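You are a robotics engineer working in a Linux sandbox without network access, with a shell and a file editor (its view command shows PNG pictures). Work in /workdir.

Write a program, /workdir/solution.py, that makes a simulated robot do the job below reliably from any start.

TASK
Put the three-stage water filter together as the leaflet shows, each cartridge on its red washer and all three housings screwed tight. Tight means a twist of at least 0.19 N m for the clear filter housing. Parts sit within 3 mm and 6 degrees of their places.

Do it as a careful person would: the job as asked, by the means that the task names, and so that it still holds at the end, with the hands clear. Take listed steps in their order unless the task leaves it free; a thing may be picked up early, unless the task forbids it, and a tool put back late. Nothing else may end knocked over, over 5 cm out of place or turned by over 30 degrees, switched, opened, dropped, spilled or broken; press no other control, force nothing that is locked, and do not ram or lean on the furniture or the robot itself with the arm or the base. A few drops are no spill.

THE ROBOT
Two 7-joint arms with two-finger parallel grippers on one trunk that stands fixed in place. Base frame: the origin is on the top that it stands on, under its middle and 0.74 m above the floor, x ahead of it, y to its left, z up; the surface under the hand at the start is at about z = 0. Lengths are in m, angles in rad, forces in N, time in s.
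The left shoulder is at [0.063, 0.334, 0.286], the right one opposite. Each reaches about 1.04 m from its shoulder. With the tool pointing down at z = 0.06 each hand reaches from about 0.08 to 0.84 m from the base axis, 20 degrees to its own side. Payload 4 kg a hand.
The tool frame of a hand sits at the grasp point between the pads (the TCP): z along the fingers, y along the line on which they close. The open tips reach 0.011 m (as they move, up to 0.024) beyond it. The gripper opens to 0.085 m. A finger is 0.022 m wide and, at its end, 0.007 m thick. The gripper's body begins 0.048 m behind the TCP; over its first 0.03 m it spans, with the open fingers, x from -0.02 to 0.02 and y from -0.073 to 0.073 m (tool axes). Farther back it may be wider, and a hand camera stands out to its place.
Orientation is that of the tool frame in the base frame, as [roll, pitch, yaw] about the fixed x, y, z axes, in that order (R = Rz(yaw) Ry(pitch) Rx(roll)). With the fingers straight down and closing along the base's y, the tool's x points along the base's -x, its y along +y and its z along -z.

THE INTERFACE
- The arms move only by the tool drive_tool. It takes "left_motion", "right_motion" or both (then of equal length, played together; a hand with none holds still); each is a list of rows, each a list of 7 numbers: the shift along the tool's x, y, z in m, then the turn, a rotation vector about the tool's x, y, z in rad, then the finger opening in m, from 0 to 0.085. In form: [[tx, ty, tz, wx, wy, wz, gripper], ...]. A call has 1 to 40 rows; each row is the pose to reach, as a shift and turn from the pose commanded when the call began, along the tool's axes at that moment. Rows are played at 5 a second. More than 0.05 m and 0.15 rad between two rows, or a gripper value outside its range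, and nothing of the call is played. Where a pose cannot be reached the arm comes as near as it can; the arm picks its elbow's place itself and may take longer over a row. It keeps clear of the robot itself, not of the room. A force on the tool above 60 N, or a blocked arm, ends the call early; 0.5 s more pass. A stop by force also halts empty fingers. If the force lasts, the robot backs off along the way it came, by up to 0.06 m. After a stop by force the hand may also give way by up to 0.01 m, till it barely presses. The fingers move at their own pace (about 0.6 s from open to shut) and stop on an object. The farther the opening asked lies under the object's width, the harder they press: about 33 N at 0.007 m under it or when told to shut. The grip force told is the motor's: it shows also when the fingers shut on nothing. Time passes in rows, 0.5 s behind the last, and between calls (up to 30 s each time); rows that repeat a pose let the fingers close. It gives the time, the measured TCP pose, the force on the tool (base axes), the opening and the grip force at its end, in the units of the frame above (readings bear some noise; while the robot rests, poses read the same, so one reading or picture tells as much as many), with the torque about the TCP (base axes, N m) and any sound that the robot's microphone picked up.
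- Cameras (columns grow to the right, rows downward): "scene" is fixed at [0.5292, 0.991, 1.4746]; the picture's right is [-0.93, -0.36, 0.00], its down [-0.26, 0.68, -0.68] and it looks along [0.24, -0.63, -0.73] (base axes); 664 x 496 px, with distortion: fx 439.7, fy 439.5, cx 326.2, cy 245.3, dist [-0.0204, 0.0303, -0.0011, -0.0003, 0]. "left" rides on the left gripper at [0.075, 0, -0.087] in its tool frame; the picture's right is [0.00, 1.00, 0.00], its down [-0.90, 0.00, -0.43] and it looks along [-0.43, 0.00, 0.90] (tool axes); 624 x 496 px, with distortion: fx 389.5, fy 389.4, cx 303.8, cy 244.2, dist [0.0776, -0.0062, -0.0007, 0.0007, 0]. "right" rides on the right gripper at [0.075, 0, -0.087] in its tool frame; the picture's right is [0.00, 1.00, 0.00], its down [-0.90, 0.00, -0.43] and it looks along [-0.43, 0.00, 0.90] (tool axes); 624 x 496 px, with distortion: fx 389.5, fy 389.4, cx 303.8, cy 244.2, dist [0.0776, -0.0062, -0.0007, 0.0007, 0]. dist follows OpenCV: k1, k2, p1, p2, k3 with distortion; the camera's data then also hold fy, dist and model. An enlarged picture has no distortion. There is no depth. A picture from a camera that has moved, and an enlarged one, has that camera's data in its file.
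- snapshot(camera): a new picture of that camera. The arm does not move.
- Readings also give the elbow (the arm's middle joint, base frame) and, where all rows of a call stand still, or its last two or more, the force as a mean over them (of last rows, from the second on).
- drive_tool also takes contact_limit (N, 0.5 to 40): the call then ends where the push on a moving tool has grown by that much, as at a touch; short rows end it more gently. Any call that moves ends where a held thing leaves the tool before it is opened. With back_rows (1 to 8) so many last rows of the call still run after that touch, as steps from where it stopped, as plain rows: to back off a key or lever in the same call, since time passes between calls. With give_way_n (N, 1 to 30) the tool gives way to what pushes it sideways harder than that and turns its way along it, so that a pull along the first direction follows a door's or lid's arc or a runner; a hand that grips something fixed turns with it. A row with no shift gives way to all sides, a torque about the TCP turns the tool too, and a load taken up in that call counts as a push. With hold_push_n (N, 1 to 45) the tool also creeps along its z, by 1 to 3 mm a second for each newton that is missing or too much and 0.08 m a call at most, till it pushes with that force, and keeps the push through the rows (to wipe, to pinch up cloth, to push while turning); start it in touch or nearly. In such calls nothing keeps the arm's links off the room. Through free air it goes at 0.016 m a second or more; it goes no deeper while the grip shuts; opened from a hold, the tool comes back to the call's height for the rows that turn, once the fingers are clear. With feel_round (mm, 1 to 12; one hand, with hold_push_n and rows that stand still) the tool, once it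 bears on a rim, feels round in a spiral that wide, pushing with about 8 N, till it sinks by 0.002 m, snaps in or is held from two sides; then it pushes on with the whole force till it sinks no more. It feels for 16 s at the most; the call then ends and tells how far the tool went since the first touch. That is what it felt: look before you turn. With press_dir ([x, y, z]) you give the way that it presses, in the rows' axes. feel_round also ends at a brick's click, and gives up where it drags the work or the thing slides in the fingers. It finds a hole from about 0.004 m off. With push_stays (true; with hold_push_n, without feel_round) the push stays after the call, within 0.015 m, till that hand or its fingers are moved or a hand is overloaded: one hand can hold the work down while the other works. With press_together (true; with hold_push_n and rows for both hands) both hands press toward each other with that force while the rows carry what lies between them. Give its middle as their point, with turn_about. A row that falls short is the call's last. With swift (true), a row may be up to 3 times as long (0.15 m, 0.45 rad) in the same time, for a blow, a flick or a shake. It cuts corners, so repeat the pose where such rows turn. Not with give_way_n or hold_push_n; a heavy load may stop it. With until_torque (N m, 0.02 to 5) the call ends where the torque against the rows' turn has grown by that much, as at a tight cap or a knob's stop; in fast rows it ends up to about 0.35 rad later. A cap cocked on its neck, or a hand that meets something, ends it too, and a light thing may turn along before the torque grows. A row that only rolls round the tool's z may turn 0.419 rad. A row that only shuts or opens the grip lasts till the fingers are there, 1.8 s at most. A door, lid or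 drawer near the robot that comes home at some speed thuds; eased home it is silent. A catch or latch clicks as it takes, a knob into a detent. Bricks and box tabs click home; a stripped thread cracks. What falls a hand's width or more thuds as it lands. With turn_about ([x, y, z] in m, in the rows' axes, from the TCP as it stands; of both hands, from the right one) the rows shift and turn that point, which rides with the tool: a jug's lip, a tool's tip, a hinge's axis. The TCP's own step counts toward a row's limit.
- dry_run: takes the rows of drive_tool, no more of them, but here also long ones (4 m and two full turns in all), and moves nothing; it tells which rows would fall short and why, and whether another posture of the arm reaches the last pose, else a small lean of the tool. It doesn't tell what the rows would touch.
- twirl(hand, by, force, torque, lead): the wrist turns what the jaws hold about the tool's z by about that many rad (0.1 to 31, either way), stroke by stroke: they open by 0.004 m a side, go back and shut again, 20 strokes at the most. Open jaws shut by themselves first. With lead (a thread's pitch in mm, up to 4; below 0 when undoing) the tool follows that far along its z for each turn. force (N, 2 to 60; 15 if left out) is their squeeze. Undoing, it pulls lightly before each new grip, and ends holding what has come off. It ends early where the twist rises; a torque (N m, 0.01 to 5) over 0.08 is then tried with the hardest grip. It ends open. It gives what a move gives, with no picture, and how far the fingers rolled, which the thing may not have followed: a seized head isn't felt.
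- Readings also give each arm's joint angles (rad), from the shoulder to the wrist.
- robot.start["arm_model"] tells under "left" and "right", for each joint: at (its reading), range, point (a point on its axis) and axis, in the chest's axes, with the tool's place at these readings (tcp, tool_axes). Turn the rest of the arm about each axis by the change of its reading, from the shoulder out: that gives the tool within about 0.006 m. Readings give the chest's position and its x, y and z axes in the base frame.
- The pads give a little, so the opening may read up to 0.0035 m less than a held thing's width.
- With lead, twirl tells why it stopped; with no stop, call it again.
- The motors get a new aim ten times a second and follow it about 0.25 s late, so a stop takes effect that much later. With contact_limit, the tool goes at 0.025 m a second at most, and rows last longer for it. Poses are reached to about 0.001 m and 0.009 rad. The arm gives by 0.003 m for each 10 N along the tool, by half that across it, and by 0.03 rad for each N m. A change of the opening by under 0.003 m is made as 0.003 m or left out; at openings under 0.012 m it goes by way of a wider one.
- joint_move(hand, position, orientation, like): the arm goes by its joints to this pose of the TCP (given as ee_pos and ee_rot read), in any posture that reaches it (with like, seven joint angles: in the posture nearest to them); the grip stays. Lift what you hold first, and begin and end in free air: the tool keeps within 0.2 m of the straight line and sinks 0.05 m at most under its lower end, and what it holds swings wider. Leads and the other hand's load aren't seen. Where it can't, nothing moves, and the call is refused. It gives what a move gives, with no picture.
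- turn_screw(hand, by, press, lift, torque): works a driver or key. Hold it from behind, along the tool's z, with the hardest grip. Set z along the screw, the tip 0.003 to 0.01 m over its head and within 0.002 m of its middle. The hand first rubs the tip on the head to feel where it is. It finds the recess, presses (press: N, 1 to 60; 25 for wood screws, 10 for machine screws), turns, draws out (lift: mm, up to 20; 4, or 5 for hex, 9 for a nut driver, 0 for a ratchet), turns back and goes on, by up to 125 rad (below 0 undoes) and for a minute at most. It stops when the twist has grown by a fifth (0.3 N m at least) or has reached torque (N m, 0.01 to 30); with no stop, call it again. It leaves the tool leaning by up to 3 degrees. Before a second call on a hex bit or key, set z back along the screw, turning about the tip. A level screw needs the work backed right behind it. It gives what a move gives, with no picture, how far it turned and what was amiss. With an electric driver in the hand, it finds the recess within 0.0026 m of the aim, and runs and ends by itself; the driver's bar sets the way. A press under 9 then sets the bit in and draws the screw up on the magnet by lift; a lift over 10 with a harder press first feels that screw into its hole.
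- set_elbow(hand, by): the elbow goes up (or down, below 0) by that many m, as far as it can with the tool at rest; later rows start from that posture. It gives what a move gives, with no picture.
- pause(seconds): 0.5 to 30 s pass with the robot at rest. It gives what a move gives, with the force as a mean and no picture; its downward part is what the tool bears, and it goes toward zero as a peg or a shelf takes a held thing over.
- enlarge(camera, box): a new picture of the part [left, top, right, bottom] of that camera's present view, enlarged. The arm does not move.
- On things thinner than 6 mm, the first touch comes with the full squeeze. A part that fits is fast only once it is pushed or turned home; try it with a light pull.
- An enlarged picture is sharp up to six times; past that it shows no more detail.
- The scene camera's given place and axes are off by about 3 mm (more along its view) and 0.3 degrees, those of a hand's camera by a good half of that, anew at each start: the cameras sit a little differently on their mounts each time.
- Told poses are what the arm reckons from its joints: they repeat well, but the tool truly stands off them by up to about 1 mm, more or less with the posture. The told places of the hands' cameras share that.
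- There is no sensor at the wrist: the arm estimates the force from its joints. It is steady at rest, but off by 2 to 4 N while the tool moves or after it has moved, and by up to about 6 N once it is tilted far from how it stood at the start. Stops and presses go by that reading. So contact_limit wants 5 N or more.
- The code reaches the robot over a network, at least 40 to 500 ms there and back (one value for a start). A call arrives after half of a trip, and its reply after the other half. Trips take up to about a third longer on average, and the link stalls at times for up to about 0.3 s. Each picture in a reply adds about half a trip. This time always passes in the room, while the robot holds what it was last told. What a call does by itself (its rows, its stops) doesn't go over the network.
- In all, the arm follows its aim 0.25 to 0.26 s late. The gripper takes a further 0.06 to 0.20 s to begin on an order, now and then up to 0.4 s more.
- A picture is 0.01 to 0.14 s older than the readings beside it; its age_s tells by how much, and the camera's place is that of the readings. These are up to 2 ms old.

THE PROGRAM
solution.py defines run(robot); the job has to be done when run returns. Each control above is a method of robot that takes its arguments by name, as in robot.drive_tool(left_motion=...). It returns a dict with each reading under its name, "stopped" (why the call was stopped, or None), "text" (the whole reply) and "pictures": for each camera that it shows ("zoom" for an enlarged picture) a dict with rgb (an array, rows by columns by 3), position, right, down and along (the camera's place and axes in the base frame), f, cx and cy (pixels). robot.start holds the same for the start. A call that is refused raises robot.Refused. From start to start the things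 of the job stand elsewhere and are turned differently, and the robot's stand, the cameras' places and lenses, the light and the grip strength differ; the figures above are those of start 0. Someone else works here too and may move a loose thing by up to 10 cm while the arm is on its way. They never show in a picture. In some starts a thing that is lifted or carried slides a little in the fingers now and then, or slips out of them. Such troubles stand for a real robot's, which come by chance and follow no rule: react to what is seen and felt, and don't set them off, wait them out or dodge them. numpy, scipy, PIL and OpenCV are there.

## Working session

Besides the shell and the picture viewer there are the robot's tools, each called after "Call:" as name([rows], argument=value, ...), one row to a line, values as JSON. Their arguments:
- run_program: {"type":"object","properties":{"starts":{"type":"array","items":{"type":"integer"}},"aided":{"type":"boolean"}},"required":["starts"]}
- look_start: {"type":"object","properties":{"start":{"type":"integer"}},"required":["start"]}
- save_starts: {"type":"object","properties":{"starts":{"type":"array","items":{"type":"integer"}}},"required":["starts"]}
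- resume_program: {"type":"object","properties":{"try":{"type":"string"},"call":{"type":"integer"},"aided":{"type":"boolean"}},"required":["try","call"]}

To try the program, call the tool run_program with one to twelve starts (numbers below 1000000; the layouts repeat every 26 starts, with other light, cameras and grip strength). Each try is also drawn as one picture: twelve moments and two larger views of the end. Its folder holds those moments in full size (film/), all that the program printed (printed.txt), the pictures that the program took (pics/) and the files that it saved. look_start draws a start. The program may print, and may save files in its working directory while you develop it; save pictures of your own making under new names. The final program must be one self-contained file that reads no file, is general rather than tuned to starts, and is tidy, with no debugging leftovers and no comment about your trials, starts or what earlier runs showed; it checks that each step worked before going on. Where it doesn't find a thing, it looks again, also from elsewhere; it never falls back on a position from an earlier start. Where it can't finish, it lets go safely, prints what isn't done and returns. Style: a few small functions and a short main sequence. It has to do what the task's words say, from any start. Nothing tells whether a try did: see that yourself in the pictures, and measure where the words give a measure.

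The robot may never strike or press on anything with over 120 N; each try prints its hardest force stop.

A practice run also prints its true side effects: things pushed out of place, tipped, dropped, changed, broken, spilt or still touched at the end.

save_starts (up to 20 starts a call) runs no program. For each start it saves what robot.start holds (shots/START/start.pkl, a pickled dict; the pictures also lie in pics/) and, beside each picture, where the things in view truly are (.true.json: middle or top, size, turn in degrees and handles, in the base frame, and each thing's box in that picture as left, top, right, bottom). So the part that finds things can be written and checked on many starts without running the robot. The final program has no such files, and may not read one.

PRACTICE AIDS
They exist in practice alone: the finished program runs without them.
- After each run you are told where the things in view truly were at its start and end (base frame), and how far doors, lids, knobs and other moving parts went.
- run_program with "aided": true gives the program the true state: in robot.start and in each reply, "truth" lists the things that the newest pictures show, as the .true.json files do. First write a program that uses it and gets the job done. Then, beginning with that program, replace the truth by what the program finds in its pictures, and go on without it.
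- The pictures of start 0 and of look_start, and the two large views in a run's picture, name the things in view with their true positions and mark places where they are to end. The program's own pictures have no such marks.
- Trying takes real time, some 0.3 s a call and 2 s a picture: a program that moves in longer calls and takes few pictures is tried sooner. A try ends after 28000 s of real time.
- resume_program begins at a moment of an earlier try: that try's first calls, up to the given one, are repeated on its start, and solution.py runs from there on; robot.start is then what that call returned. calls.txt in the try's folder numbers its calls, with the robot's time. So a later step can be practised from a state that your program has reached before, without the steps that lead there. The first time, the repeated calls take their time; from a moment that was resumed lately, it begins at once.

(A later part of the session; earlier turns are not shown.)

```bash
cd /workdir; wc -l solution.py; ls dev dev/old; cp solution.py dev/old/solution_v32.py; mkdir -p dev/old/v32; cp dev/p*.py dev/old/v32/; cat dev/build.sh
```

```text
1128 solution.py
dev:
a1.py
a2.py
a3.py
a4.py
a5.py
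aid.py
build.sh
cal.py
cal2.py
cam.py
data.py
drop.py
e1.py
e2.py
e3.py
e4.py
e5.py
e6.py
e7.py
e8.py
e9.py
ed.py
f1.py
f2.py
f3.py
f4.py
f5.py
f6.py
g1.py
g2.py
g3.py
h1.py
h2.py
h3.py
h4.py
inject.py
k1.py
kin.py
layouts.pkl
layouts.py
lg.sh
lib0.py
log.py
lyingh.pkl
m1.py
m2.py
m3.py
mock.py
mont.py
near.pkl
old
p1_geo.py
p2_arm.py
p3a_bench.py
p3b_plan.py
p4a.py
p4b.py
p4c.py
p5_task.py
par.sh
r1.py
r2.py
r3.py
s1.py
seed1.py
seed2.py
seed3.py
shifts.pkl
t1.py
t2.py
t3.py
t4.py
t5.py
v1.py
v10.py
v11.py
v12.py
v13.py
v14.py
v2.py
v3.py
v4.py
v5.py
v6.py
v7.py
v8.py
v9.py
vd.py
vd2.py
w1.py
w2.py
w3.py
w4.py
w5.py
w6.py
w7.py
w8.py
w9.py
x1.py
y1.py
y2.py
y3.py
y4.py
y5.py
y6.py
y6s.py
y7.py
y8.py
y9.py
z1.py
z10.py
z11.py
z12.py
z2.py
z3.py
z4.py
z5.py
z6.py
z7.py
z8.py
z9.py

dev/old:
aid.py
mock.py
p1_geo.py
p2_arm.py
p3_plan.py
p3a_bench.py
p4a.py
p4b.py
p4c.py
p5_task.py
solution_028_clean.py
solution_v31.py
v28
v30
v31
#!/bin/bash
cd /workdir/dev; cat p1_geo.py p2_arm.py p3a_bench.py p3b_plan.py p4a.py p4b.py p4c.py p5_task.py "$@" > /workdir/solution.py; wc -l /workdir/solution.py
```

```bash
cd /workdir; sed -n 1,420p solution.py
```

```text
"""Assembles the three-stage water filter: washers, cartridges, then the housings, screwed tight."""
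from collections import Counter, namedtuple
from contextlib import suppress
from copy import copy
from dataclasses import dataclass, field, replace
from itertools import chain, product

import cv2
import numpy as np
from scipy.spatial.transform import Rotation

X, Y, UP = np.eye(3)
LEVEL = np.array([X, Y])

# Sizes in m. A part sits on its socket with its foot at the height `seat`, and waits at `rest`. It clears all that is
# there `entry` higher up, and has caught on something if it stops more than `snag` short. It is gripped `depth` under its
# top and `pad` from the fingertips, which come down `play` wider.
Kind = namedtuple("Kind", "name radius height seat rest entry snag depth pad play", defaults=[0.0] * 6)
WASHER = Kind("washer", 0.020, 0.005, 0.052, 0.013, 0.035, 0.009, 0.0025, 0.004, 0.010)
WHITE, BLACK, ORANGE = (Kind(colour + " cartridge", 0.020, 0.100, 0.057, 0.004, 0.028, 0.005, 0.015, 0.015, 0.018)
                        for colour in ("white", "black", "orange"))
HOUSING = Kind("housing", 0.028, 0.122, 0.049, 0.004, 0.123, 0.002, 0.015, 0.015, 0.018)
SOCKET = Kind("socket", 0.024, 0.032, 0.040)
SOCKETS = (-0.110, -0.025, 0.060)  # the stages, along the base from its middle toward the tap
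BASE_TOP, PITCH, THREAD = 0.040, 0.003, 3 * 2 * np.pi
# The leaflet's steps, as (kind, stage)
STEPS = [(WASHER, 0), (WASHER, 1), (WASHER, 2), (WHITE, 0), (BLACK, 1), (ORANGE, 2), (HOUSING, 2), (HOUSING, 1), (HOUSING, 0)]


class Trouble(Exception):
    """A step did not work out."""


# ---------------------------------------------------------------- geometry

def unit(v):
    return v / np.linalg.norm(v, axis=-1, keepdims=True)


def turn(axis, angles):
    return Rotation.from_rotvec(np.multiply.outer(np.asarray(angles, float), axis)).as_matrix()


def leaning(axis, start=UP):
    """The least turn that takes the direction `start` to this axis."""
    return Rotation.align_vectors([axis], [start])[0].as_matrix()


def heading(v):
    return np.arctan2(v[1], v[0])


def downward(yaw, tilt=0.0):
    """Tool axes with the fingers down and the camera's side facing `yaw`; `tilt` leans the wrist to that side."""
    return turn(UP, yaw) @ np.diag([1.0, -1.0, -1.0]) @ turn(Y, -tilt)


def circle(radius, z, count):
    a = np.arange(count) * 2 * np.pi / count
    return np.column_stack([radius * np.cos(a), radius * np.sin(a), np.full(count, z)])


def placed(pose, points):
    """Points of a thing that stands on the table at (x, y, yaw), in the robot's frame."""
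    return points @ turn(UP, pose[2]).T + [pose[0], pose[1], 0]


def cylinder(a, b, radius):
    """A solid, given as its function of distance."""
    a, b = np.asarray(a, float), np.asarray(b, float)
    axis, half = unit(b - a), np.linalg.norm(b - a) / 2

    def distance(points):
        offset = points - (a + b) / 2
        along = offset @ axis
        side = np.sqrt(np.maximum((offset ** 2).sum(-1) - along ** 2, 0)) - radius
        end = np.abs(along) - half
        return np.hypot(np.maximum(side, 0), np.maximum(end, 0)) + np.minimum(np.maximum(side, end), 0)
    return distance


def block(faces, pose=(0, 0, 0)):
    """A convex solid from faces (outward normal, offset), standing at (x, y, yaw)."""
    faces = np.array(faces, float)
    normals = faces[:, :3] @ turn(UP, pose[2]).T
    return lambda points: ((points - [pose[0], pose[1], 0]) @ normals.T - faces[:, 3]).max(-1)


def box(low, high, pose):
    return block(np.column_stack([np.vstack([np.eye(3), -np.eye(3)]), np.append(high, np.negative(low))]), pose)


def clearance(points, solids):
    return min(solid(points).min() for solid in solids)


def tip_reach(opening):
    """How far the fingertips stand beyond the TCP."""
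    return 0.024 - 0.0575 + np.sqrt(0.0575 ** 2 - (opening / 2 - 0.006) ** 2)


def finger_points(opening):
    """Points on one finger and its links, in tool axes."""
    y, tip = opening / 2, tip_reach(opening)
    profile = [(0.011, y, tip), (0.011, y + 0.007, tip), (0.011, y + 0.013, tip - 0.008), (0.011, y + 0.013, tip - 0.022),
               (0.014, y + 0.014, tip - 0.035), (0.014, y + 0.033, tip - 0.042), (0.019, y, tip - 0.055),
               (0.012, y / 2 + 0.051, tip / 2 - 0.05), (0.012, 0.070, -0.065)]
    return np.array([(a * x, y, z) for x, y, z in profile for a in (-1, 0, 1)])


def hand_points(opening):
    """Points on the gripper and its camera, in tool axes."""
    half = np.vstack([finger_points(opening), [(x, 0.070, -0.083) for x in (-0.012, 0.012)],
                      [(x, 0.014, z) for x, z in ((0.05, -0.105), (0.064, -0.09), (0.089, -0.078), (0.1, -0.1))],
                      [(x, y, -0.137) for x in (0.05, 0.08) for y in (0.016, 0.047)]])
    return np.vstack([half, half * [1, -1, 1], circle(0.038, -0.098, 10), circle(0.038, -0.14, 10)])


@dataclass(eq=False)
class Part:
    """A part's pose, and how well it showed there."""
    kind: Kind
    foot: np.ndarray
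    axis: np.ndarray = field(default_factory=UP.copy)
    score: float = 0.0

    @property
    def middle(self):
        return self.foot + self.kind.height / 2 * self.axis

    @property
    def at_rest(self):
        return abs(self.foot[2] - self.kind.rest) < 1e-6

    @property
    def lying(self):
        return self.axis[2] < 0.7

    def solid(self):
        return cylinder(self.foot, self.foot + self.kind.height * self.axis, self.kind.radius)

    def points(self, margin=0.0):
        heights = np.linspace(-margin, self.kind.height + margin, 2 + int(self.kind.height / 0.05))
        return self.foot + np.vstack([circle(self.kind.radius + margin, z, 12) for z in heights]) @ leaning(self.axis).T

    def grasp_place(self, axes, depth):
        """Where the TCP is when the hand, turned to `axes`, grips it so far under its top."""
        return self.foot + (self.kind.height - depth) * self.axis - (tip_reach(2 * self.kind.radius) - self.kind.pad) * axes[:, 2]

    def carry(self, p, axes, target):
        """Where the tool pose (p, axes) goes when it moves with this part to the target's pose."""
        rotation = leaning(target.axis, self.axis)
        return target.foot + rotation @ (p - self.foot), rotation @ axes


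# ---------------------------------------------------------------- the arms

LINK_RADIUS, WIDE = 0.05, 0.085
SWIVELS = np.radians(np.arange(-75, 76, 15))


def euler_zyz(axes):
    """Both sets of z, y, z joint angles that give these axes."""
    a = np.arctan2(axes[:, 1, 2], axes[:, 0, 2])
    b = np.arccos(np.clip(axes[:, 2, 2], -1, 1))
    c = np.arctan2(axes[:, 2, 1], -axes[:, 2, 0])
    return np.column_stack([a, b, c]), np.column_stack([a - np.copysign(np.pi, a), -b, c - np.copysign(np.pi, c)])


def twin(q):
    """The other joint angles that put every link in the same place, with the shoulder turned half round."""
    return np.array([q[0] - np.copysign(np.pi, q[0]), -q[1], q[2] - np.copysign(np.pi, q[2]), *q[3:]])


class Arm:
    """One arm: its kinematics, its last readings and its moves."""

    def __init__(self, robot, side):
        self.robot, self.side, self.outward = robot, side, Y if side == "left" else -Y
        model, chest = robot.start["arm_model"][side], np.array(robot.start["chest position"])
        self.joints = list(zip(np.array(model["point"]) + chest, unit(np.array(model["axis"])), model["at"]))
        self.tool = np.array(model["tcp"]) + chest, np.array(model["tool_axes"]).T
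        self.low, self.high = np.array(model["range"]).T
        points, axes, tcp, tool = (v[0] for v in self.forward(np.zeros(7)))
        self.signs, self.stretched = np.sign(axes.sum(1)), tool
        self.shoulder = np.append(points[0, :2], points[1, 2])
        self.lengths = np.diff([*points[[1, 3, 5], 2], tcp[2]])
        self.opening, self.load, self.other, self.camera = WIDE, None, None, None
        self.shunned = []  # postures that it failed to get to
        self.note(robot.start)

    def note(self, reply):
        """Takes over the readings of a reply; gives the reason if the call was stopped."""
        self.p = np.array(reply[self.side + "_ee_pos"])
        self.axes = Rotation.from_euler("xyz", reply[self.side + "_ee_rot"]).as_matrix()
        self.q = np.array(reply[self.side + "_joint angles"])
        self.width, self.twist = reply[self.side + "_width"], reply[self.side + "_wrist_torque"][2]
        return reply["stopped"]

    def forward(self, q):
        """Joint points, joint axes, TCP and tool axes for rows of joint angles."""
        q = np.atleast_2d(q)
        rotation, shift, points, axes = np.tile(np.eye(3), (len(q), 1, 1)), np.zeros((len(q), 3)), [], []
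        for (point, axis, at), angles in zip(self.joints, q.T):
            points.append(rotation @ point + shift)
            axes.append(rotation @ axis)
            rotation = rotation @ turn(axis, angles - at)
            shift = points[-1] - rotation @ point
        return np.stack(points, 1), np.stack(axes, 1), rotation @ self.tool[0] + shift, rotation @ self.tool[1]

    def postures(self, p, axes):
        """Rough joint angles for a tool pose, for each swing of the elbow; out of range where it is too far or near."""
        upper, fore, hand = self.lengths
        wrist = p - hand * axes[:, 2] - self.shoulder
        d = np.linalg.norm(wrist)
        bend = np.arccos(np.clip((d * d - upper ** 2 - fore ** 2) / (2 * upper * fore), -1, 1))
        lift = np.arctan2(fore * np.sin(bend), upper + fore * np.cos(bend))
        shoulder = turn(wrist / d, SWIVELS) @ turn(UP, heading(wrist)) @ turn(Y, np.arccos(wrist[2] / d) - lift)
        rest = (shoulder @ turn(Y, bend)).transpose(0, 2, 1) @ axes @ self.stretched.T
        return self.signs * np.vstack([np.column_stack([a, np.full(len(a), bend), b])
                                       for a, b in product(euler_zyz(shoulder), euler_zyz(rest))])

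    def follow(self, q, p, axes):
        """The joint angles near q that give a tool pose exactly."""
        for _ in range(4):
            points, hinges, tcp, tool = (v[0] for v in self.forward(q))
            error = np.append(p - tcp, Rotation.from_matrix(axes @ tool.T).as_rotvec())
            jacobian = np.hstack([np.cross(hinges, tcp - points), hinges])
            q = q + jacobian @ np.linalg.solve(jacobian.T @ jacobian + 1e-4 * np.eye(6), error)
        return q

    def slack(self, q):
        """How far the joints are from their ends, and the elbow from being stretched."""
        return np.minimum(np.minimum(q - self.low, self.high - q).min(-1), q[..., 3] - 0.35)

    def link_points(self, q):
        points, _, tcp, tool = self.forward(q)
        elbow, wrist = points[:, 3], points[:, 5]
        return np.stack([self.shoulder + s * (elbow - self.shoulder) for s in (0.75, 1)]
                        + [elbow + s * (wrist - elbow) for s in (0.25, 0.5, 0.75, 1)]
                        + [tcp - s * tool[:, :, 2] for s in (0.25, 0.2)], 1)

    def body(self):
        return np.vstack([hand_points(self.width), *([self.load.points()] if self.load else [])])

    def hold(self, part):
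        """Notes how a part sits between the fingers, which centre it."""
        self.load = Part(part.kind, (part.foot - self.p) @ self.axes * [1, 0, 1], unit(part.axis @ self.axes * [1, 0, 1]))

    def held(self):
        return Part(self.load.kind, self.p + self.axes @ self.load.foot, self.axes @ self.load.axis)

    def holds(self, kind):
        return self.opening < self.width - 0.003 and abs(self.width - 2 * kind.radius) < 0.006

    def column(self):
        return cylinder(self.shoulder * [1, 1, 0], self.shoulder + 0.05 * UP, LINK_RADIUS + 0.012)

    def solids(self, q):
        points, _, tcp, _ = (v[0] for v in self.forward(q))
        links = [(self.shoulder, points[3], LINK_RADIUS), (points[3], points[5], LINK_RADIUS), (points[5], tcp, 0.085)]
        return [self.column()] + [cylinder(a - 0.04 * unit(b - a), b + 0.04 * unit(b - a), r + 0.012) for a, b, r in links]

    def look(self):
        picture = self.robot.snapshot(camera=self.side)["pictures"][self.side]
        self.camera = self.camera or Camera(picture, self.p, self.axes)
        return View(self.camera, picture["rgb"], self.p, self.axes, self.width)

    def drive(self, rows, **limits):
        rows = [[float(v) for v in row] for row in rows]
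        return self.note(self.robot.drive_tool(**{self.side + "_motion": rows}, **limits))

    def slide(self, p, axes=None, step=0.03, **limits):
        """Moves the tool in a straight line; gives the reason if it was stopped."""
        shift = self.axes.T @ (p - self.p)
        twist = np.zeros(3) if axes is None else Rotation.from_matrix(self.axes.T @ axes).as_rotvec()
        count = int(np.clip(np.ceil(max(np.linalg.norm(shift) / step, np.linalg.norm(twist) / 0.12)), 1, 40))
        return self.drive([[*shift * i / count, *twist * i / count, self.opening] for i in range(1, count + 1)], **limits)

    def grip(self, opening):
        self.opening = opening
        return self.drive([[0] * 6 + [opening]])

    def spin(self, angle, down, **limits):
        """Turns the tool about one of its own directions, and follows the thread along it."""
        angles = np.linspace(0, angle, 2 + int(abs(angle) / (0.4 if down[2] > 0.999 else 0.14)))[1:]
        return self.drive([[*a * PITCH / (2 * np.pi) * down, *a * down, self.opening] for a in angles], **limits)

    def swing(self, q, halvings=2):
        """Goes to a posture by the joints, in halves if that is refused; gives the reason if it was stopped."""
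        _, _, p, axes = (v[0] for v in self.forward(q))
        orientation = Rotation.from_matrix(axes).as_euler("xyz")
        try:
            return self.note(self.robot.joint_move(hand=self.side, position=p.tolist(),
                                                   orientation=orientation.tolist(), like=q.tolist()))
        except self.robot.Refused as refusal:
            if not halvings:
                return f"refused: {refusal}"
        return self.swing((self.q + q) / 2, halvings - 1) or self.swing(q, halvings - 1)


# ---------------------------------------------------------------- what stands where

# The robot's mast, and the unseen room behind it
REAR = [cylinder([0.02, 0, 0], [0.02, 0, 0.1], 0.065), cylinder([0.005, 0, 0.08], [-0.165, 0, 0.85], 0.03), block([[1, 0, 0, -0.2]])]
PLATE = np.array(list(product((-0.16, 0.16), (-0.055, 0.055), (0, BASE_TOP))))
LEAFLET = np.array([(x, y, z) for x, z in ((0.1, 0), (-0.1, 0), (-0.05, 0.27)) for y in (-0.215, 0.215)])


def beyond(point, direction):
    """The room past a point, which the robot has not looked at; it may use a little more low down and beside its shoulders."""
    normal, offset = -direction, -point @ direction
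    return [block([[*normal, offset - 0.04]]), block([[*normal, offset], [-1, 0, 0, -0.18], [0, 0, -1, -0.28]])]


@dataclass
class Bench:
    """What the robot knows of the table."""
    base: np.ndarray = None  # (x, y, yaw)
    leaflet: np.ndarray = None  # (x, y, yaw)
    loose: list = field(default_factory=list)
    homes: list = field(default_factory=list)  # the parts as they waited on their trays
    bumps: list = field(default_factory=list)  # solids where a fingertip met something unseen
    fitted: list = field(default_factory=list)  # the steps that are done
    turned: list = field(default_factory=lambda: [0.0] * 3)  # how far each housing is screwed on
    tight: list = field(default_factory=list)  # the stages that are screwed down

    def seated(self, kind, stage):
        sunk = PITCH * min(self.turned[stage], THREAD) / (2 * np.pi) if kind is HOUSING else 0
        return Part(kind, placed(self.base, np.array([SOCKETS[stage], 0, kind.seat - sunk])))

    def stack(self, stage):
        """The socket of a stage and what is fitted on it."""
        return [self.seated(kind, stage) for kind, s in [(SOCKET, stage)] + self.fitted if s == stage]

    def limits(self):
        """The room past the two trays."""
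        housings, others = (np.mean([home.foot for home in self.homes if (home.kind is HOUSING) == flag], 0) * [1, 1, 0]
                            for flag in (True, False))
        row = unit(others - housings)
        return beyond(others + 0.225 * row, row) + beyond(housings - 0.33 * row, -row)

    def furniture(self):
        leaflet = [[0, 1, 0, 0.215], [0, -1, 0, 0.215], [0.876, 0, 0.483, 0.089], [-0.985, 0, 0.171, 0.1], [0, 0, 1, 0.27]]
        return REAR + [box(PLATE[0], PLATE[-1], self.base), box([0.125, -0.063, 0], [0.139, 0.028, 0.213], self.base),
                       block(leaflet, self.leaflet)]

    def solids(self, *handled):
        """The table and all else to keep clear of, but for these parts and the stacks that they stand on."""
        stacks = [stack for stack in map(self.stack, range(3))
                  if all(np.linalg.norm((part.foot - stack[0].foot)[:2]) > 0.015 for part in handled)]
        parts = [part for part in sum(stacks, self.loose) if part not in handled]
        return [block([[0, 0, 1, 0]])] + self.furniture() + self.limits() + self.bumps + [part.solid() for part in parts]

    def has_room(self, part):
        return clearance(np.vstack([part.points(), part.middle]), self.solids()[1:]) > 0.004

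    def free_places(self, kind):
        """Where a part may be stood: on its tray, or on the table behind the trays."""
        behind = placed([0, 0, self.base[2]], 0.2 * Y)
        behind *= np.sign(behind[:2] @ (self.leaflet - self.base)[:2])
        feet = [home.foot for home in self.homes if home.kind.rest == kind.rest]
        feet += [home.foot * [1, 1, 0] + behind for home in self.homes if WASHER not in (home.kind, kind)]
        return [Part(kind, foot) for foot in feet if self.has_room(Part(kind, foot))]


# ---------------------------------------------------------------- planning

YAWS = np.radians(np.arange(0, 360, 15))
TILTS = np.radians([0, 10, -10, 20, -20, 30, -30, -40])
LYING_TILTS = np.radians([45, -45, 60, -60, -75, -90, 90, 120, -120, 135, -135])
# Where an idle hand may wait, as (ahead, outward, height, pitch)
WAITING_POSES = [*product((0.25, 0.4, 0.52), (0.12, 0.25, 0.4, 0.55, 0.66), [0.4], [0]), *product((0.28, 0.45), (0.2, 0.33), [0.65], [-0.9])]
LIFT, STROKE_OPENING = 0.12, 0.066
BUDGETS = (6.5, 9, np.inf)  # a stance costs the more the nearer it comes to things and to the joints' ends, and the more it leans
Stance = namedtuple("Stance", "cost p axes q")  # the tool's pose at the work, and the posture from which it comes there
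Plan = namedtuple("Plan", "arm part target pick put")


def gaps(arm, q, solids):
    """For each posture and solid, the gap to the arm, its hand and its load."""
    _, _, p, axes = arm.forward(q)
    links, riders = arm.link_points(q), p[:, None] + arm.body() @ axes.transpose(0, 2, 1)
    return np.column_stack([np.minimum(solid(links).min(1) - LINK_RADIUS, solid(riders).min(1)) for solid in solids])


def route(arm, goal, solids):
    """Postures that lead from the present one to the goal in straight, free joint moves; none if none are found."""
    need = np.minimum(0.025, gaps(arm, np.array([arm.q, goal]), solids).min(0) - 0.003)

    def free(a, b):
        q = np.linspace(a, b, 3 + int(np.abs(b - a) @ [30, 30, 20, 20, 12, 12, 4]))
        return all((gaps(arm, part, solids) >= need).all() for part in (q[::6], q))

    def shortened(path):
        last = next(i for i in range(len(path) - 1, 0, -1) if i == 1 or free(path[0], path[i]))
        return [path[last]] + (shortened(path[last:]) if last < len(path) - 1 else [])

    if free(arm.q, goal):
        return [goal]
    random, trees = np.random.default_rng(0), ([[arm.q]], [[goal]])
    vias = arm.q + random.random((1500, 1)) * (goal - arm.q) + random.normal(0, np.linspace(0.1, 0.8, 1500)[:, None], (1500, 7))
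    for via in vias[(arm.slack(vias) > 0.05) & (gaps(arm, vias, solids) >= need).all(1)]:
        nearest = [min(tree, key=lambda path: np.linalg.norm(path[-1] - via)) for tree in trees]
        joined = [free(path[-1], via) for path in nearest]
        if all(joined):
            return shortened(nearest[0] + [via] + nearest[1][::-1])
        if any(joined):
            trees[joined[1]].append(nearest[joined[1]] + [via])
    return []


def travel(arm, goal, solids):
    """Takes the arm along a free route, in pieces short enough for joint_move to run them straight."""
    def fail(reason):
        arm.shunned.append(goal)
        raise Trouble(f"the {arm.side} arm does not get on ({reason})")

    start = arm.q
    for end in route(arm, goal, solids + [arm.column()] + arm.other.solids(arm.other.q)) or fail("no free way"):
```

```bash
cd /workdir; sed -n 420,800p solution.py
```

```text
    for end in route(arm, goal, solids + [arm.column()] + arm.other.solids(arm.other.q)) or fail("no free way"):
        pieces = 1 + int(np.linalg.norm((end - start) * [1, 1, 1, 1, 1, 1, 0.7]) / 1.15)
        for q in np.linspace(start, end, pieces + 1)[1:]:
            stopped = arm.swing(q)
            if stopped or np.abs(arm.q - q).max() > 1:
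                fail(stopped or "it took another posture")
        start = end


def waiting_stances(arm, postures, solids):
    """Where the other arm can wait while this one takes these postures."""
    idle = arm.other
    need = min(0.022, gaps(arm, postures, [idle.column()]).min() - 0.003)
    for (x, y, z, pitch), yaw in product(WAITING_POSES, YAWS[::6]):
        stance = best_stance(idle, [(x * X + y * idle.outward + z * UP, turn(Y, pitch) @ downward(yaw))], solids, idle.q)
        if stance and gaps(idle, stance.q, solids).min() > 0.01 and gaps(arm, postures, idle.solids(stance.q)).min() > need:
            yield stance


def make_room(arm, postures, solids):
    """Takes the other arm out of the space that this one is about to sweep, no higher than it has to go."""
    def cost(stance):
        return stance.p[2], stance.cost + 150 * (np.maximum(0.15 - gaps(idle, stance.q, swept), 0) ** 2).sum()

    idle = arm.other
    swept = [solid for a, b in zip([arm.q] + postures, postures) for q in np.linspace(a, b, 3) for solid in arm.solids(q)]
    if gaps(idle, idle.q, swept).min() > 0.08:
        return
    goals = [stance.q for stance in sorted(waiting_stances(arm, postures, solids), key=cost)[:6]]
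    for q in goals + [twin(q) for q in goals]:
        if idle.slack(q) > 0.06 and route(idle, q, solids + [idle.column()] + arm.solids(arm.q)):
            return travel(idle, q, solids)


def best_stance(arm, poses, solids, near):
    """The best way for the arm to pass through these tool poses; None if there is none."""
    q = np.array([arm.postures(p, axes) for p, axes in poses])
    slack = np.minimum(arm.slack(q).min(0), np.abs(q[..., 5]).min(0) + 0.1)
    steady = (np.abs(np.diff(q[..., :6], axis=0)) < 0.9).all((0, 2)) & (np.abs(np.diff(q[..., 6], axis=0)) < 2).all(0)
    usable = np.flatnonzero((slack > 0.06) & steady)
    if not len(usable):
        return None
    links = arm.link_points(q[:, usable].reshape(-1, 7)).reshape(len(poses), len(usable), -1, 3)
    gap = np.min([solid(links).min((0, 2)) for solid in solids + [arm.other.column()]], 0) - LINK_RADIUS
    cost = (6 * np.maximum(0.35 - slack[usable], 0) + 30 * np.maximum(0.05 - gap, 0) + 0.4 * np.abs(SWIVELS[usable % len(SWIVELS)])
            + 2 * np.maximum(np.abs(q[0, usable, 2]) - 1.3, 0) + np.abs(q[0, usable] - near) @ [0.1, 0.1, 0.1, 0.1, 0.1, 0.1, 0.05]
            + sum(3 * (np.abs(q[0, usable] - bad).max(1) < 0.4) for bad in arm.shunned) + np.where(gap > 0.01, 0, np.inf))
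    best = cost.argmin()
    return Stance(cost[best], *poses[-1], q[0, usable[best]]) if gap[best] > 0.01 else None


def from_above(kind, axes):
    return [LIFT * UP]


def past_camera(kind, axes):
    """Shifts from a part's seat that lead to where the camera sees the socket past, or through, the part in the hand."""
    side = unit(axes[:, 0] * [1, 1, 0])
    aside = 0 if kind is HOUSING else 0.038 + 0.045 * axes[:, 2] @ side
    return [(kind.entry + rise) * UP - aside * side for rise in (0.04, 0)]


def work_stance(arm, part, grasp, way, solids, near, budget):
    """The best stance within a budget for holding a part at its pose with a grasp (tilt, depth), coming by way(kind, axes)."""
    hand, outline, stances = hand_points(2 * part.kind.radius + part.kind.play), part.points(), []
    end_on = part.kind is HOUSING and -0.75 < grasp[0] < -0.2  # the camera would look along it, where it hardly shows
    for axes in leaning(part.axis) @ downward(YAWS + heading(part.axis), grasp[0]):
        lean = np.arccos(np.clip(-axes[2, 2], -1, 1))
        cost = 1.5 * lean + 4 * max(lean - 0.8, 0) + 2.5 * end_on
        if abs(axes[2, 1]) > 0.1 or lean > 1.6 or cost > budget:
            continue
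        p, shifts = part.grasp_place(axes, grasp[1]), way(part.kind, axes)
        fingers = p + hand @ axes.T
        off_ground = fingers + np.outer(np.clip(outline[:, 2].min() + 0.012 - fingers[:, 2], 0, 0.016), UP)
        gap = min([clearance(off_ground, solids + [arm.column(), arm.other.column()])]
                  + [clearance(np.vstack([fingers, outline]) + shift, solids) for shift in shifts])
        stance = gap > 0.003 and best_stance(arm, [(p + shift, axes) for shift in [*shifts, 0]], solids, near)
        if stance:
            stances.append(stance._replace(cost=cost + stance.cost + 150 * max(0.012 - gap, 0) + 10 * max(0.04 - gap, 0)))
    return min((stance for stance in stances if stance.cost < budget), key=lambda stance: stance.cost, default=None)


def grasps(part):
    """The ways to grip a part, as (tilt against its axis, depth under its top)."""
    if part.lying:
        return product(LYING_TILTS, part.kind.height * np.array([0.2, 0.33, 0.46, 0.62, 0.8]))
    return product(TILTS[:3] if part.kind is WASHER and not part.at_rest else TILTS, [part.kind.depth])


def can_carry(plan, solids):
    """Whether the other arm can keep out of the way, and a free route leads from stance to stance with the part in the hand."""
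    ghost = copy(plan.arm)
    ghost.q, ghost.p, ghost.axes, ghost.width = plan.pick.q, plan.pick.p, plan.pick.axes, 2 * plan.part.kind.radius
    ghost.hold(plan.part)
    return (any(waiting_stances(ghost, [plan.pick.q, plan.put.q], solids))
            and route(ghost, plan.put.q, solids + [ghost.column(), ghost.other.column()]))


def plan_move(arms, bench, part, target, way, budget):
    """The best arm and stances within a budget for taking a part to a target with one grasp; None if there are none."""
    best = None
    for grasp, arm in product(grasps(part), arms):
        pick = work_stance(arm, part, grasp, from_above, bench.solids(part), arm.q, budget)
        put = pick and work_stance(arm, target, grasp, way, bench.solids(part, target), pick.q, budget - pick.cost)
        plan = Plan(arm, part, target, pick, put)
        if put and can_carry(plan, bench.solids(part)):
            budget, best = pick.cost + put.cost, plan
    return best


def stopovers(arms, bench, part, seat, budget):
    """Poses from which a part gets to its seat: standing at a free place, or else lying there so that it can be stood up."""
    if not plan_move(arms, bench, part, part, from_above, 2 * budget):
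        return
    bench = replace(bench, loose=[other for other in bench.loose if other is not part])
    places = [place for place in bench.free_places(part.kind) if plan_move(arms, bench, place, seat, past_camera, budget)]
    places.sort(key=lambda place: np.linalg.norm(place.foot - part.foot))
    yield from places
    for place, axis in product(places if part.lying else [], circle(1, 0, 8)):
        laid = Part(part.kind, place.foot + part.kind.radius * UP - part.kind.height / 2 * axis, axis)
        if bench.has_room(laid) and plan_move(arms, bench, laid, place, from_above, budget - 1):
            yield laid


def plan_fit(arms, bench, seat):
    """A plan that takes a part to its seat or else, as a toppled one needs, a step nearer to that; easy moves come first."""
    parts = sorted((part for part in bench.loose if part.kind is seat.kind), key=lambda part: np.linalg.norm(part.foot - seat.foot))
    direct = ((part, seat, past_camera, np.inf) for part in parts if not part.lying)
    indirect = ((part, stopover, from_above, budget) for budget, part in product(BUDGETS, parts)
                for stopover in stopovers(arms, bench, part, seat, budget))
    for move in chain(direct, indirect):
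        plan = plan_move(arms, bench, *move)
        if plan:
            return plan
    raise Trouble(f"neither arm can take the {seat.kind.name} to its socket")


def plan_strokes(arms, bench, housing):
    """The arm that screws a housing down, the angle of its strokes and the stance at which they begin."""
    solids, columns, options = bench.solids(housing), [arm.column() for arm in arms], []
    p = housing.grasp_place(downward(0), HOUSING.depth)
    for tilt in TILTS[:3]:
        gap = np.array([clearance(p + hand_points(STROKE_OPENING) @ axes.T, solids + columns) for axes in downward(YAWS, tilt)])
        for arm, steps, first in product(arms, (10, 8, 6, 4), range(len(YAWS))):
            sweep = first - np.arange(steps + 1)
            poses = [(p + rise * UP, downward(YAWS[i], tilt)) for rise, i in [(0.055, first), *product([0], sweep[::2])]]
            stance = gap[sweep].min() > 0.003 and best_stance(arm, poses, solids, arm.q)
            if stance:
                cost = stance.cost + 8 / steps + 150 * max(0.007 - gap[sweep].min(), 0)
                options.append((cost, arm, steps * YAWS[1], stance._replace(axes=poses[0][1])))
        if options:
            return min(options, key=lambda option: option[0])[1:]
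    raise Trouble("neither arm can turn the housing")


# ---------------------------------------------------------------- seeing

BRIGHT, RED, BLUE = np.eye(3)  # log brightness and two log colour ratios, whose steps do not depend on the light
CLEAR, FAIR, FAINT = 0.55, 0.45, 0.25  # scores, from a model that surely shows down to one that hardly does
# Each probe of a model is a point on an edge, the way out across it, the step in colour there and the thing's thickness.
Model = namedtuple("Model", "probes round gain")
Sighting = namedtuple("Sighting", "score origin axes")


class Camera:
    """A hand's camera: its lens, and where it sits in the tool's axes."""

    def __init__(self, picture, p, axes):
        lens = np.array([[picture["f"], 0, picture["cx"]], [0, picture.get("fy", picture["f"]), picture["cy"]], [0, 0, 1]])
        self.eye = (picture["position"] - p) @ axes
        self.matrix = lens @ [picture["right"], picture["down"], picture["along"]] @ axes
        self.maps = cv2.initUndistortRectifyMap(lens, np.array(picture.get("dist", np.zeros(5))), None, lens,
                                                picture["rgb"].shape[1::-1], cv2.CV_32FC1)

    def calibrate(self, views):
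        """Corrects the camera's place by where the wide open fingers show."""
        fingers = View(self, np.mean([view.rgb for view in views], 0), np.zeros(3), np.eye(3))
        self.eye = self.eye - refine([fingers], FINGERS, np.zeros(3), np.eye(3), 0.005 * np.eye(3)).origin


class View:
    """A picture taken with the tool at (p, axes); given their opening, the fingers are blanked out."""

    def __init__(self, camera, rgb, p, axes, opening=None):
        self.camera, self.rgb, self.p, self.axes, self.opening = camera, rgb, p, axes, opening
        logs = np.log(cv2.GaussianBlur(np.float32(rgb), (0, 0), 0.8) + 10)
        channels = logs @ np.float32([[1 / 3, 1, -1], [1 / 3, -2, 0], [1 / 3, 1, 1]])
        self.image = cv2.remap(channels, *camera.maps, cv2.INTER_LINEAR, borderValue=[np.nan] * 3)
        for side in (-1, 1) if opening else ():
            self.blank(p + finger_points(opening) * [1, side, 1] @ axes.T)

    def fresh(self):
        return View(self.camera, self.rgb, self.p, self.axes, self.opening)

    @property
    def eye(self):
        return self.p + self.axes @ self.camera.eye

    def pixels(self, points):
        image = (points - self.eye) @ (self.axes @ self.camera.matrix.T)
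        return np.float32(image[..., :2] / np.maximum(image[..., 2:], 1e-3))

    def colours(self, points):
        """The colours at rows of points; NaN where they are not in the picture."""
        return cv2.remap(self.image, self.pixels(points), None, cv2.INTER_LINEAR, borderValue=[np.nan] * 3)

    def blank(self, points):
        """Takes a convex thing out of the picture."""
        cv2.fillConvexPoly(self.image, cv2.convexHull(np.int32(self.pixels(points).clip(-3e4, 3e4).round())), [np.nan] * 3)


def arc(radius, z, way, step, span=(0, 180), count=10, thick=1.0):
    """Probes on a circle, over a span of degrees from the side that faces the camera; `way` is (outward, upward)."""
    a = np.radians(np.linspace(*span, 2 * count + 1)[1::2])
    outward = np.column_stack([np.cos(a), np.sin(a), 0 * a])
    return np.hstack([radius * outward + z * UP, way[0] * outward + way[1] * UP, np.tile([*step, thick], (count, 1))])


def line(a, b, way, step, count=4, thick=1.0):
    return np.hstack([np.linspace(a, b, 2 * count + 1)[1::2], np.tile([*way, *step, thick], (count, 1))])


def flank(radius, low, high, step, count=4, thick=1.0):
    """Probes on the outline of a cylinder's side."""
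    return line([0.2 * radius, radius, low], [0.2 * radius, radius, high], Y, step, count, thick)


def mirrored(round, *probes, gain=1.0):
    half = np.vstack(probes)
    return Model(np.vstack([half, half * [1, -1, 1, 1, -1, 1, 1, 1, 1, 1]]), round, gain)


def cartridge_model(side, lying):
    """A cartridge whose side differs from its white caps by this step."""
    pale = 2 * BRIGHT - 5 * BLUE
    bands = [arc(r, z, (-up, up), side, (0, 75), 3 if lying else 6, 0.004)
             for r, z, up in ((0.0193, 0.0066, -1), (0.02, 0.0918, 1)) if side.any()]
    if lying:
        ends = [arc(0.0195, z, (0, up), pale, count=6, thick=0.004) for z, up in ((0, -1), (0.1, 1))]
        return mirrored(True, flank(0.0194, 0.01, 0.09, pale + side, 8), *ends, *bands)
    hole = [arc(0.00645, 0.0984, (-1, 0), 3 * BRIGHT, span, count) for span, count in (((0, 100), 12), ((100, 180), 6))]
    return mirrored(True, *hole, arc(0.0199, 0.0984, (1, 0.5), pale, (90, 180), 8), flank(0.0194, 0.01, 0.07, pale + side, 6),
                    *(bands or [arc(0.02, 0, (1, -1), pale, (0, 75), 6, 0.002)]))


TINT, PAPER = 7 * BLUE - 2 * BRIGHT, 3 * BRIGHT - 8 * BLUE
SIDES = {WHITE: 0 * BLUE, BLACK: -4 * BRIGHT, ORANGE: -2 * BLUE - 2 * BRIGHT}
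UPRIGHT = {
    WASHER: mirrored(True, arc(0.0202, 0.0005, (1, 0), 2 * RED, (0, 90), 8), arc(0.0202, 0.003, (1, 0), 2 * RED, (90, 180), 8),
                     arc(0.006, 0.003, (-1, 0), 2 * RED, count=3)),
    HOUSING: mirrored(True, arc(0.028, 0.002, (1, -1), TINT, (0, 90), 8, 0.002), arc(0.0272, 0.0116, (-1, 1), 7 * BLUE, (0, 70), 5, 0.002),
                      arc(0.028, 0.0815, (0.3, -2), 7 * BLUE, (0, 75), 12), arc(0.0275, 0.1135, (-0.3, 2), 7 * BLUE, (0, 75), 12),
                      flank(0.0276, 0.084, 0.112, TINT, 4, 0.002), arc(0.0277, 0.1135, (1, 0.5), TINT, (80, 180), 12, 0.002), gain=1.5),
    SOCKET: mirrored(True, arc(0.0235, 0.001, (1, 0), 2 * BLUE, (0, 90), 6, 0.003), arc(0.0225, 0.0102, (1, 0), 2 * BLUE, (90, 180), 6, 0.003),
                     arc(0.0063, 0.0117, (1, 0), -2 * BLUE, (0, 90), 3), arc(0.0063, 0.0272, (1, 0), -2 * BLUE, (90, 180), 3)),
    **{kind: cartridge_model(side, False) for kind, side in SIDES.items()}}
LYING = {
    WASHER: UPRIGHT[WASHER],
    HOUSING: mirrored(True, *[arc(0.028, z, (0, up), 7 * BLUE, span, count, 0.004)
                              for z, up in ((0.002, -1), (0.0116, 1)) for span, count in (((0, 90), 8), ((90, 180), 3))],
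                      flank(0.028, 0.003, 0.011, 7 * BLUE, 2, 0.003), flank(0.027, 0.02, 0.08, -4 * BRIGHT, 6, 0.002),
                      flank(0.0276, 0.084, 0.112, TINT, 4, 0.002), arc(0.024, 0.12, (0.5, 1), -3 * BRIGHT, count=4, thick=0.003), gain=1.3),
    **{kind: cartridge_model(side, True) for kind, side in SIDES.items()}}
FIXTURES = {
    "base": mirrored(False, line([-0.15, 0.055, 0.037], [0.15, 0.055, 0.037], Y, PAPER, 8),
                     *[line([x, 0, 0.037], [x, 0.045, 0.037], np.sign(x) * X, PAPER, 5) for x in (-0.16, 0.16)],
                     *[arc(0.0235, 0.046, (1, 0), -3 * BRIGHT, count=4) + np.append(x, np.zeros(9)) for x in SOCKETS]),
    "leaflet": mirrored(False, line([0.096, 0, 0], [0.096, 0.21, 0], X, PAPER, 6), line([0.096, 0.21, 0], [0.023, 0.21, 0.13], Y, PAPER, 8))}
FINGERS = mirrored(False, line([0.011, 0.0435, 0.0087], [0.011, 0.0485, 0.0087], X + UP / 2, -2 * BRIGHT),
                   line([0.007, 0.0425, 0.0112], [-0.007, 0.0425, 0.0112], -Y, -2 * BRIGHT),
                   line([-0.0106, 0.0425, 0.005], [-0.0106, 0.0425, -0.022], -Y, -2 * BRIGHT))


def match(views, model, origins, axes, reach):
    """For each pose, how well the model's edges show there (up to about 1), judged from `reach` on either side of them."""
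    point, way, step, thick = np.split(model.probes, [3, 6, 9], axis=1)
    pairs, count = np.vstack([point - way * np.minimum(reach, thick), point + way * reach]), len(point)
    total, seen = np.zeros((2, len(origins)))
    for view in views:
        middles = origins + axes @ point.mean(0)
        inside = np.flatnonzero((np.abs(view.pixels(middles) - view.image.shape[1::-1] * np.array(0.5)) < 380).all(1))
        for rows in np.array_split(inside, 1 + len(inside) // 2000) if len(inside) else ():
            frames = axes[rows]
            if model.round:
                across = unit(np.cross(frames[:, :, 2], view.eye - origins[rows]))
                frames = np.stack([np.cross(across, frames[:, :, 2]), across, frames[:, :, 2]], 2)
            colours = view.colours(origins[rows, None] + pairs @ frames.transpose(0, 2, 1))
            steps = np.tanh(np.einsum("npc,pc->np", colours[:, :count] - colours[:, count:], np.float32(step)))
            total[rows] += np.nansum(steps, 1)
            seen[rows] += np.isfinite(steps).sum(1)
    return model.gain * total / (0.8 * seen + 0.2 * count * np.sqrt(len(views)))


def refine(views, model, origin, axes, shifts, turns=(), pivot=0 * UP):
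    """The best pose near a guess. `shifts` and `turns` (about a point of the model) are the ways in which it may be off."""
    ways = np.array([[*way, 0, 0, 0] for way in shifts] + [[0, 0, 0, *way] for way in turns])
    finest = 0.003 * min(np.linalg.norm(view.eye - origin - axes @ pivot) for view in views)
    coarsest = max(0.6 * np.abs(ways[:, :3]).max(), finest)

    def poses(amounts):
        change = amounts @ ways
        turned = Rotation.from_rotvec(change[:, 3:]).as_matrix() @ axes
        return origin + change[:, :3] + (axes - turned) @ pivot, turned

    random, mean, spread = np.random.default_rng(0), np.zeros(len(ways)), np.eye(len(ways)) / 3
    for reach in [*np.geomspace(coarsest, finest, 6), finest, finest, finest]:
        amounts = random.multivariate_normal(mean, spread, 100 * len(ways))
        best = amounts[np.argsort(0.03 * (amounts ** 2).sum(1) - match(views, model, *poses(amounts), reach))[:10 * len(ways)]]
        mean, spread = best.mean(0), 1.5 * np.cov(best.T) + 0.15 * spread
    origins, turned = poses(mean[None])
    return Sighting(match(views, model, origins, turned, 2 * finest)[0], origins[0], turned[0])


def search(views, model, places, attitudes, spacing, count):
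    """The best few distinct poses among all these places and attitudes."""
    scores = np.array([match(views, model, places, np.tile(axes, (len(places), 1, 1)), 0.8 * spacing) for axes in attitudes])
    best, found = scores.max(0), []
    for _ in range(count):
        i = best.argmax()
        found.append((places[i], attitudes[scores[:, i].argmax()]))
        best[np.linalg.norm(places - places[i], axis=1) < 0.03] = -1
    return found


def grid(spacing, z, centre=(0.45, 0), reach=(0.45, 0.9)):
    x, y = np.meshgrid(*[np.arange(c - r, c + r, spacing) for c, r in zip(centre, reach)])
    return np.column_stack([x.ravel(), y.ravel(), np.full(x.size, z)])


def find_fixture(views, name, known=None):
    """The (x, y, yaw) of the base or the leaflet; it is looked for near its known pose, if there is one."""
    places, yaws = (grid(0.018, 0), YAWS) if known is None else (grid(0.018, 0, known[:2], (0.15, 0.15)), known[2] + YAWS[:7] - YAWS[3])
    starts = search(views, FIXTURES[name], places, turn(UP, np.append(yaws, yaws + YAWS[1] / 2)), 0.018, 6)
    best = max((refine(views, FIXTURES[name], *start, 0.018 * LEVEL, [0.1 * UP]) for start in starts), key=lambda seen: seen.score)
    if best.score < FAINT:
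        raise Trouble(f"the {name} is not in sight")
    return np.append(best.origin[:2], heading(best.axes[:, 0]))


def examine(views, part, shifts, turns=(), pivot=None):
    """A part's best pose near its supposed one; the turns are about its middle, or so far over its foot."""
    pivot = part.kind.height / 2 if pivot is None else pivot
    seen = refine(views, (LYING if part.lying else UPRIGHT)[part.kind], part.foot, leaning(part.axis), shifts, turns, pivot * UP)
    return Part(part.kind, seen.origin, seen.axes[:, 2], seen.score)


def at_rest(views, kind, place, shift):
    return examine(views, Part(kind, np.append(place[:2], kind.rest)), shift * LEVEL)


def anyhow(views, part, shift):
    """A part's pose near a guess: at rest on its tray, or lying as high and steep as supposed, unless it shows clearly better otherwise."""
    angle = shift / max(part.kind.height / 2, 0.03)
    free = examine(views, part, shift * np.eye(3), angle * leaning(part.axis).T[:2])
    plain = examine(views, part, shift * LEVEL, [angle * UP]) if part.lying else at_rest(views, part.kind, free.foot, shift)
    share = 0.97 if part.lying and len(views) > 2 else 0.85
    return free if free.score > max(FAIR, plain.score / share) else plain


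def colour_fits(views, part):
    """Whether a cartridge has the right step in colour from its cap to its side."""
    steps = [np.full(3, np.nan)]
    for view in views:
        side = np.cross(np.cross(part.axis, unit(view.eye - part.middle)), part.axis)
        if np.linalg.norm(side) > 0.2:
            cap, wall = view.colours(part.foot + np.array([[[0.0965, 0.019], [0.065, 0.02]]]) @ [part.axis, unit(side)])[0]
            steps.append(wall - cap)
    bright, _, blue = np.ma.median(np.ma.masked_invalid(steps), 0).filled(0)
    return part.kind not in SIDES or part.kind is (ORANGE if blue < -0.4 else BLACK if bright < -0.8 else WHITE)


def fallen_guesses(views, last):
    """Poses in which a part may have come down, near where it was last known to be."""
    kind, guesses = last.kind, [last]
    if kind is WASHER:
        heights, attitudes = (0.002, BASE_TOP, WASHER.seat + 0.008), [np.eye(3)]
    else:
        heights, attitudes = [kind.radius + 0.006], turn(UP, np.radians(np.arange(0, 360, 10))) @ turn(Y, np.pi / 2)
    for z in heights:
        for foot, axes in search(views, LYING[kind], grid(0.007, z, last.foot[:2], (0.35, 0.35)), attitudes, 0.007, 5):
            guess = Part(kind, foot, axes[:, 2])
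```

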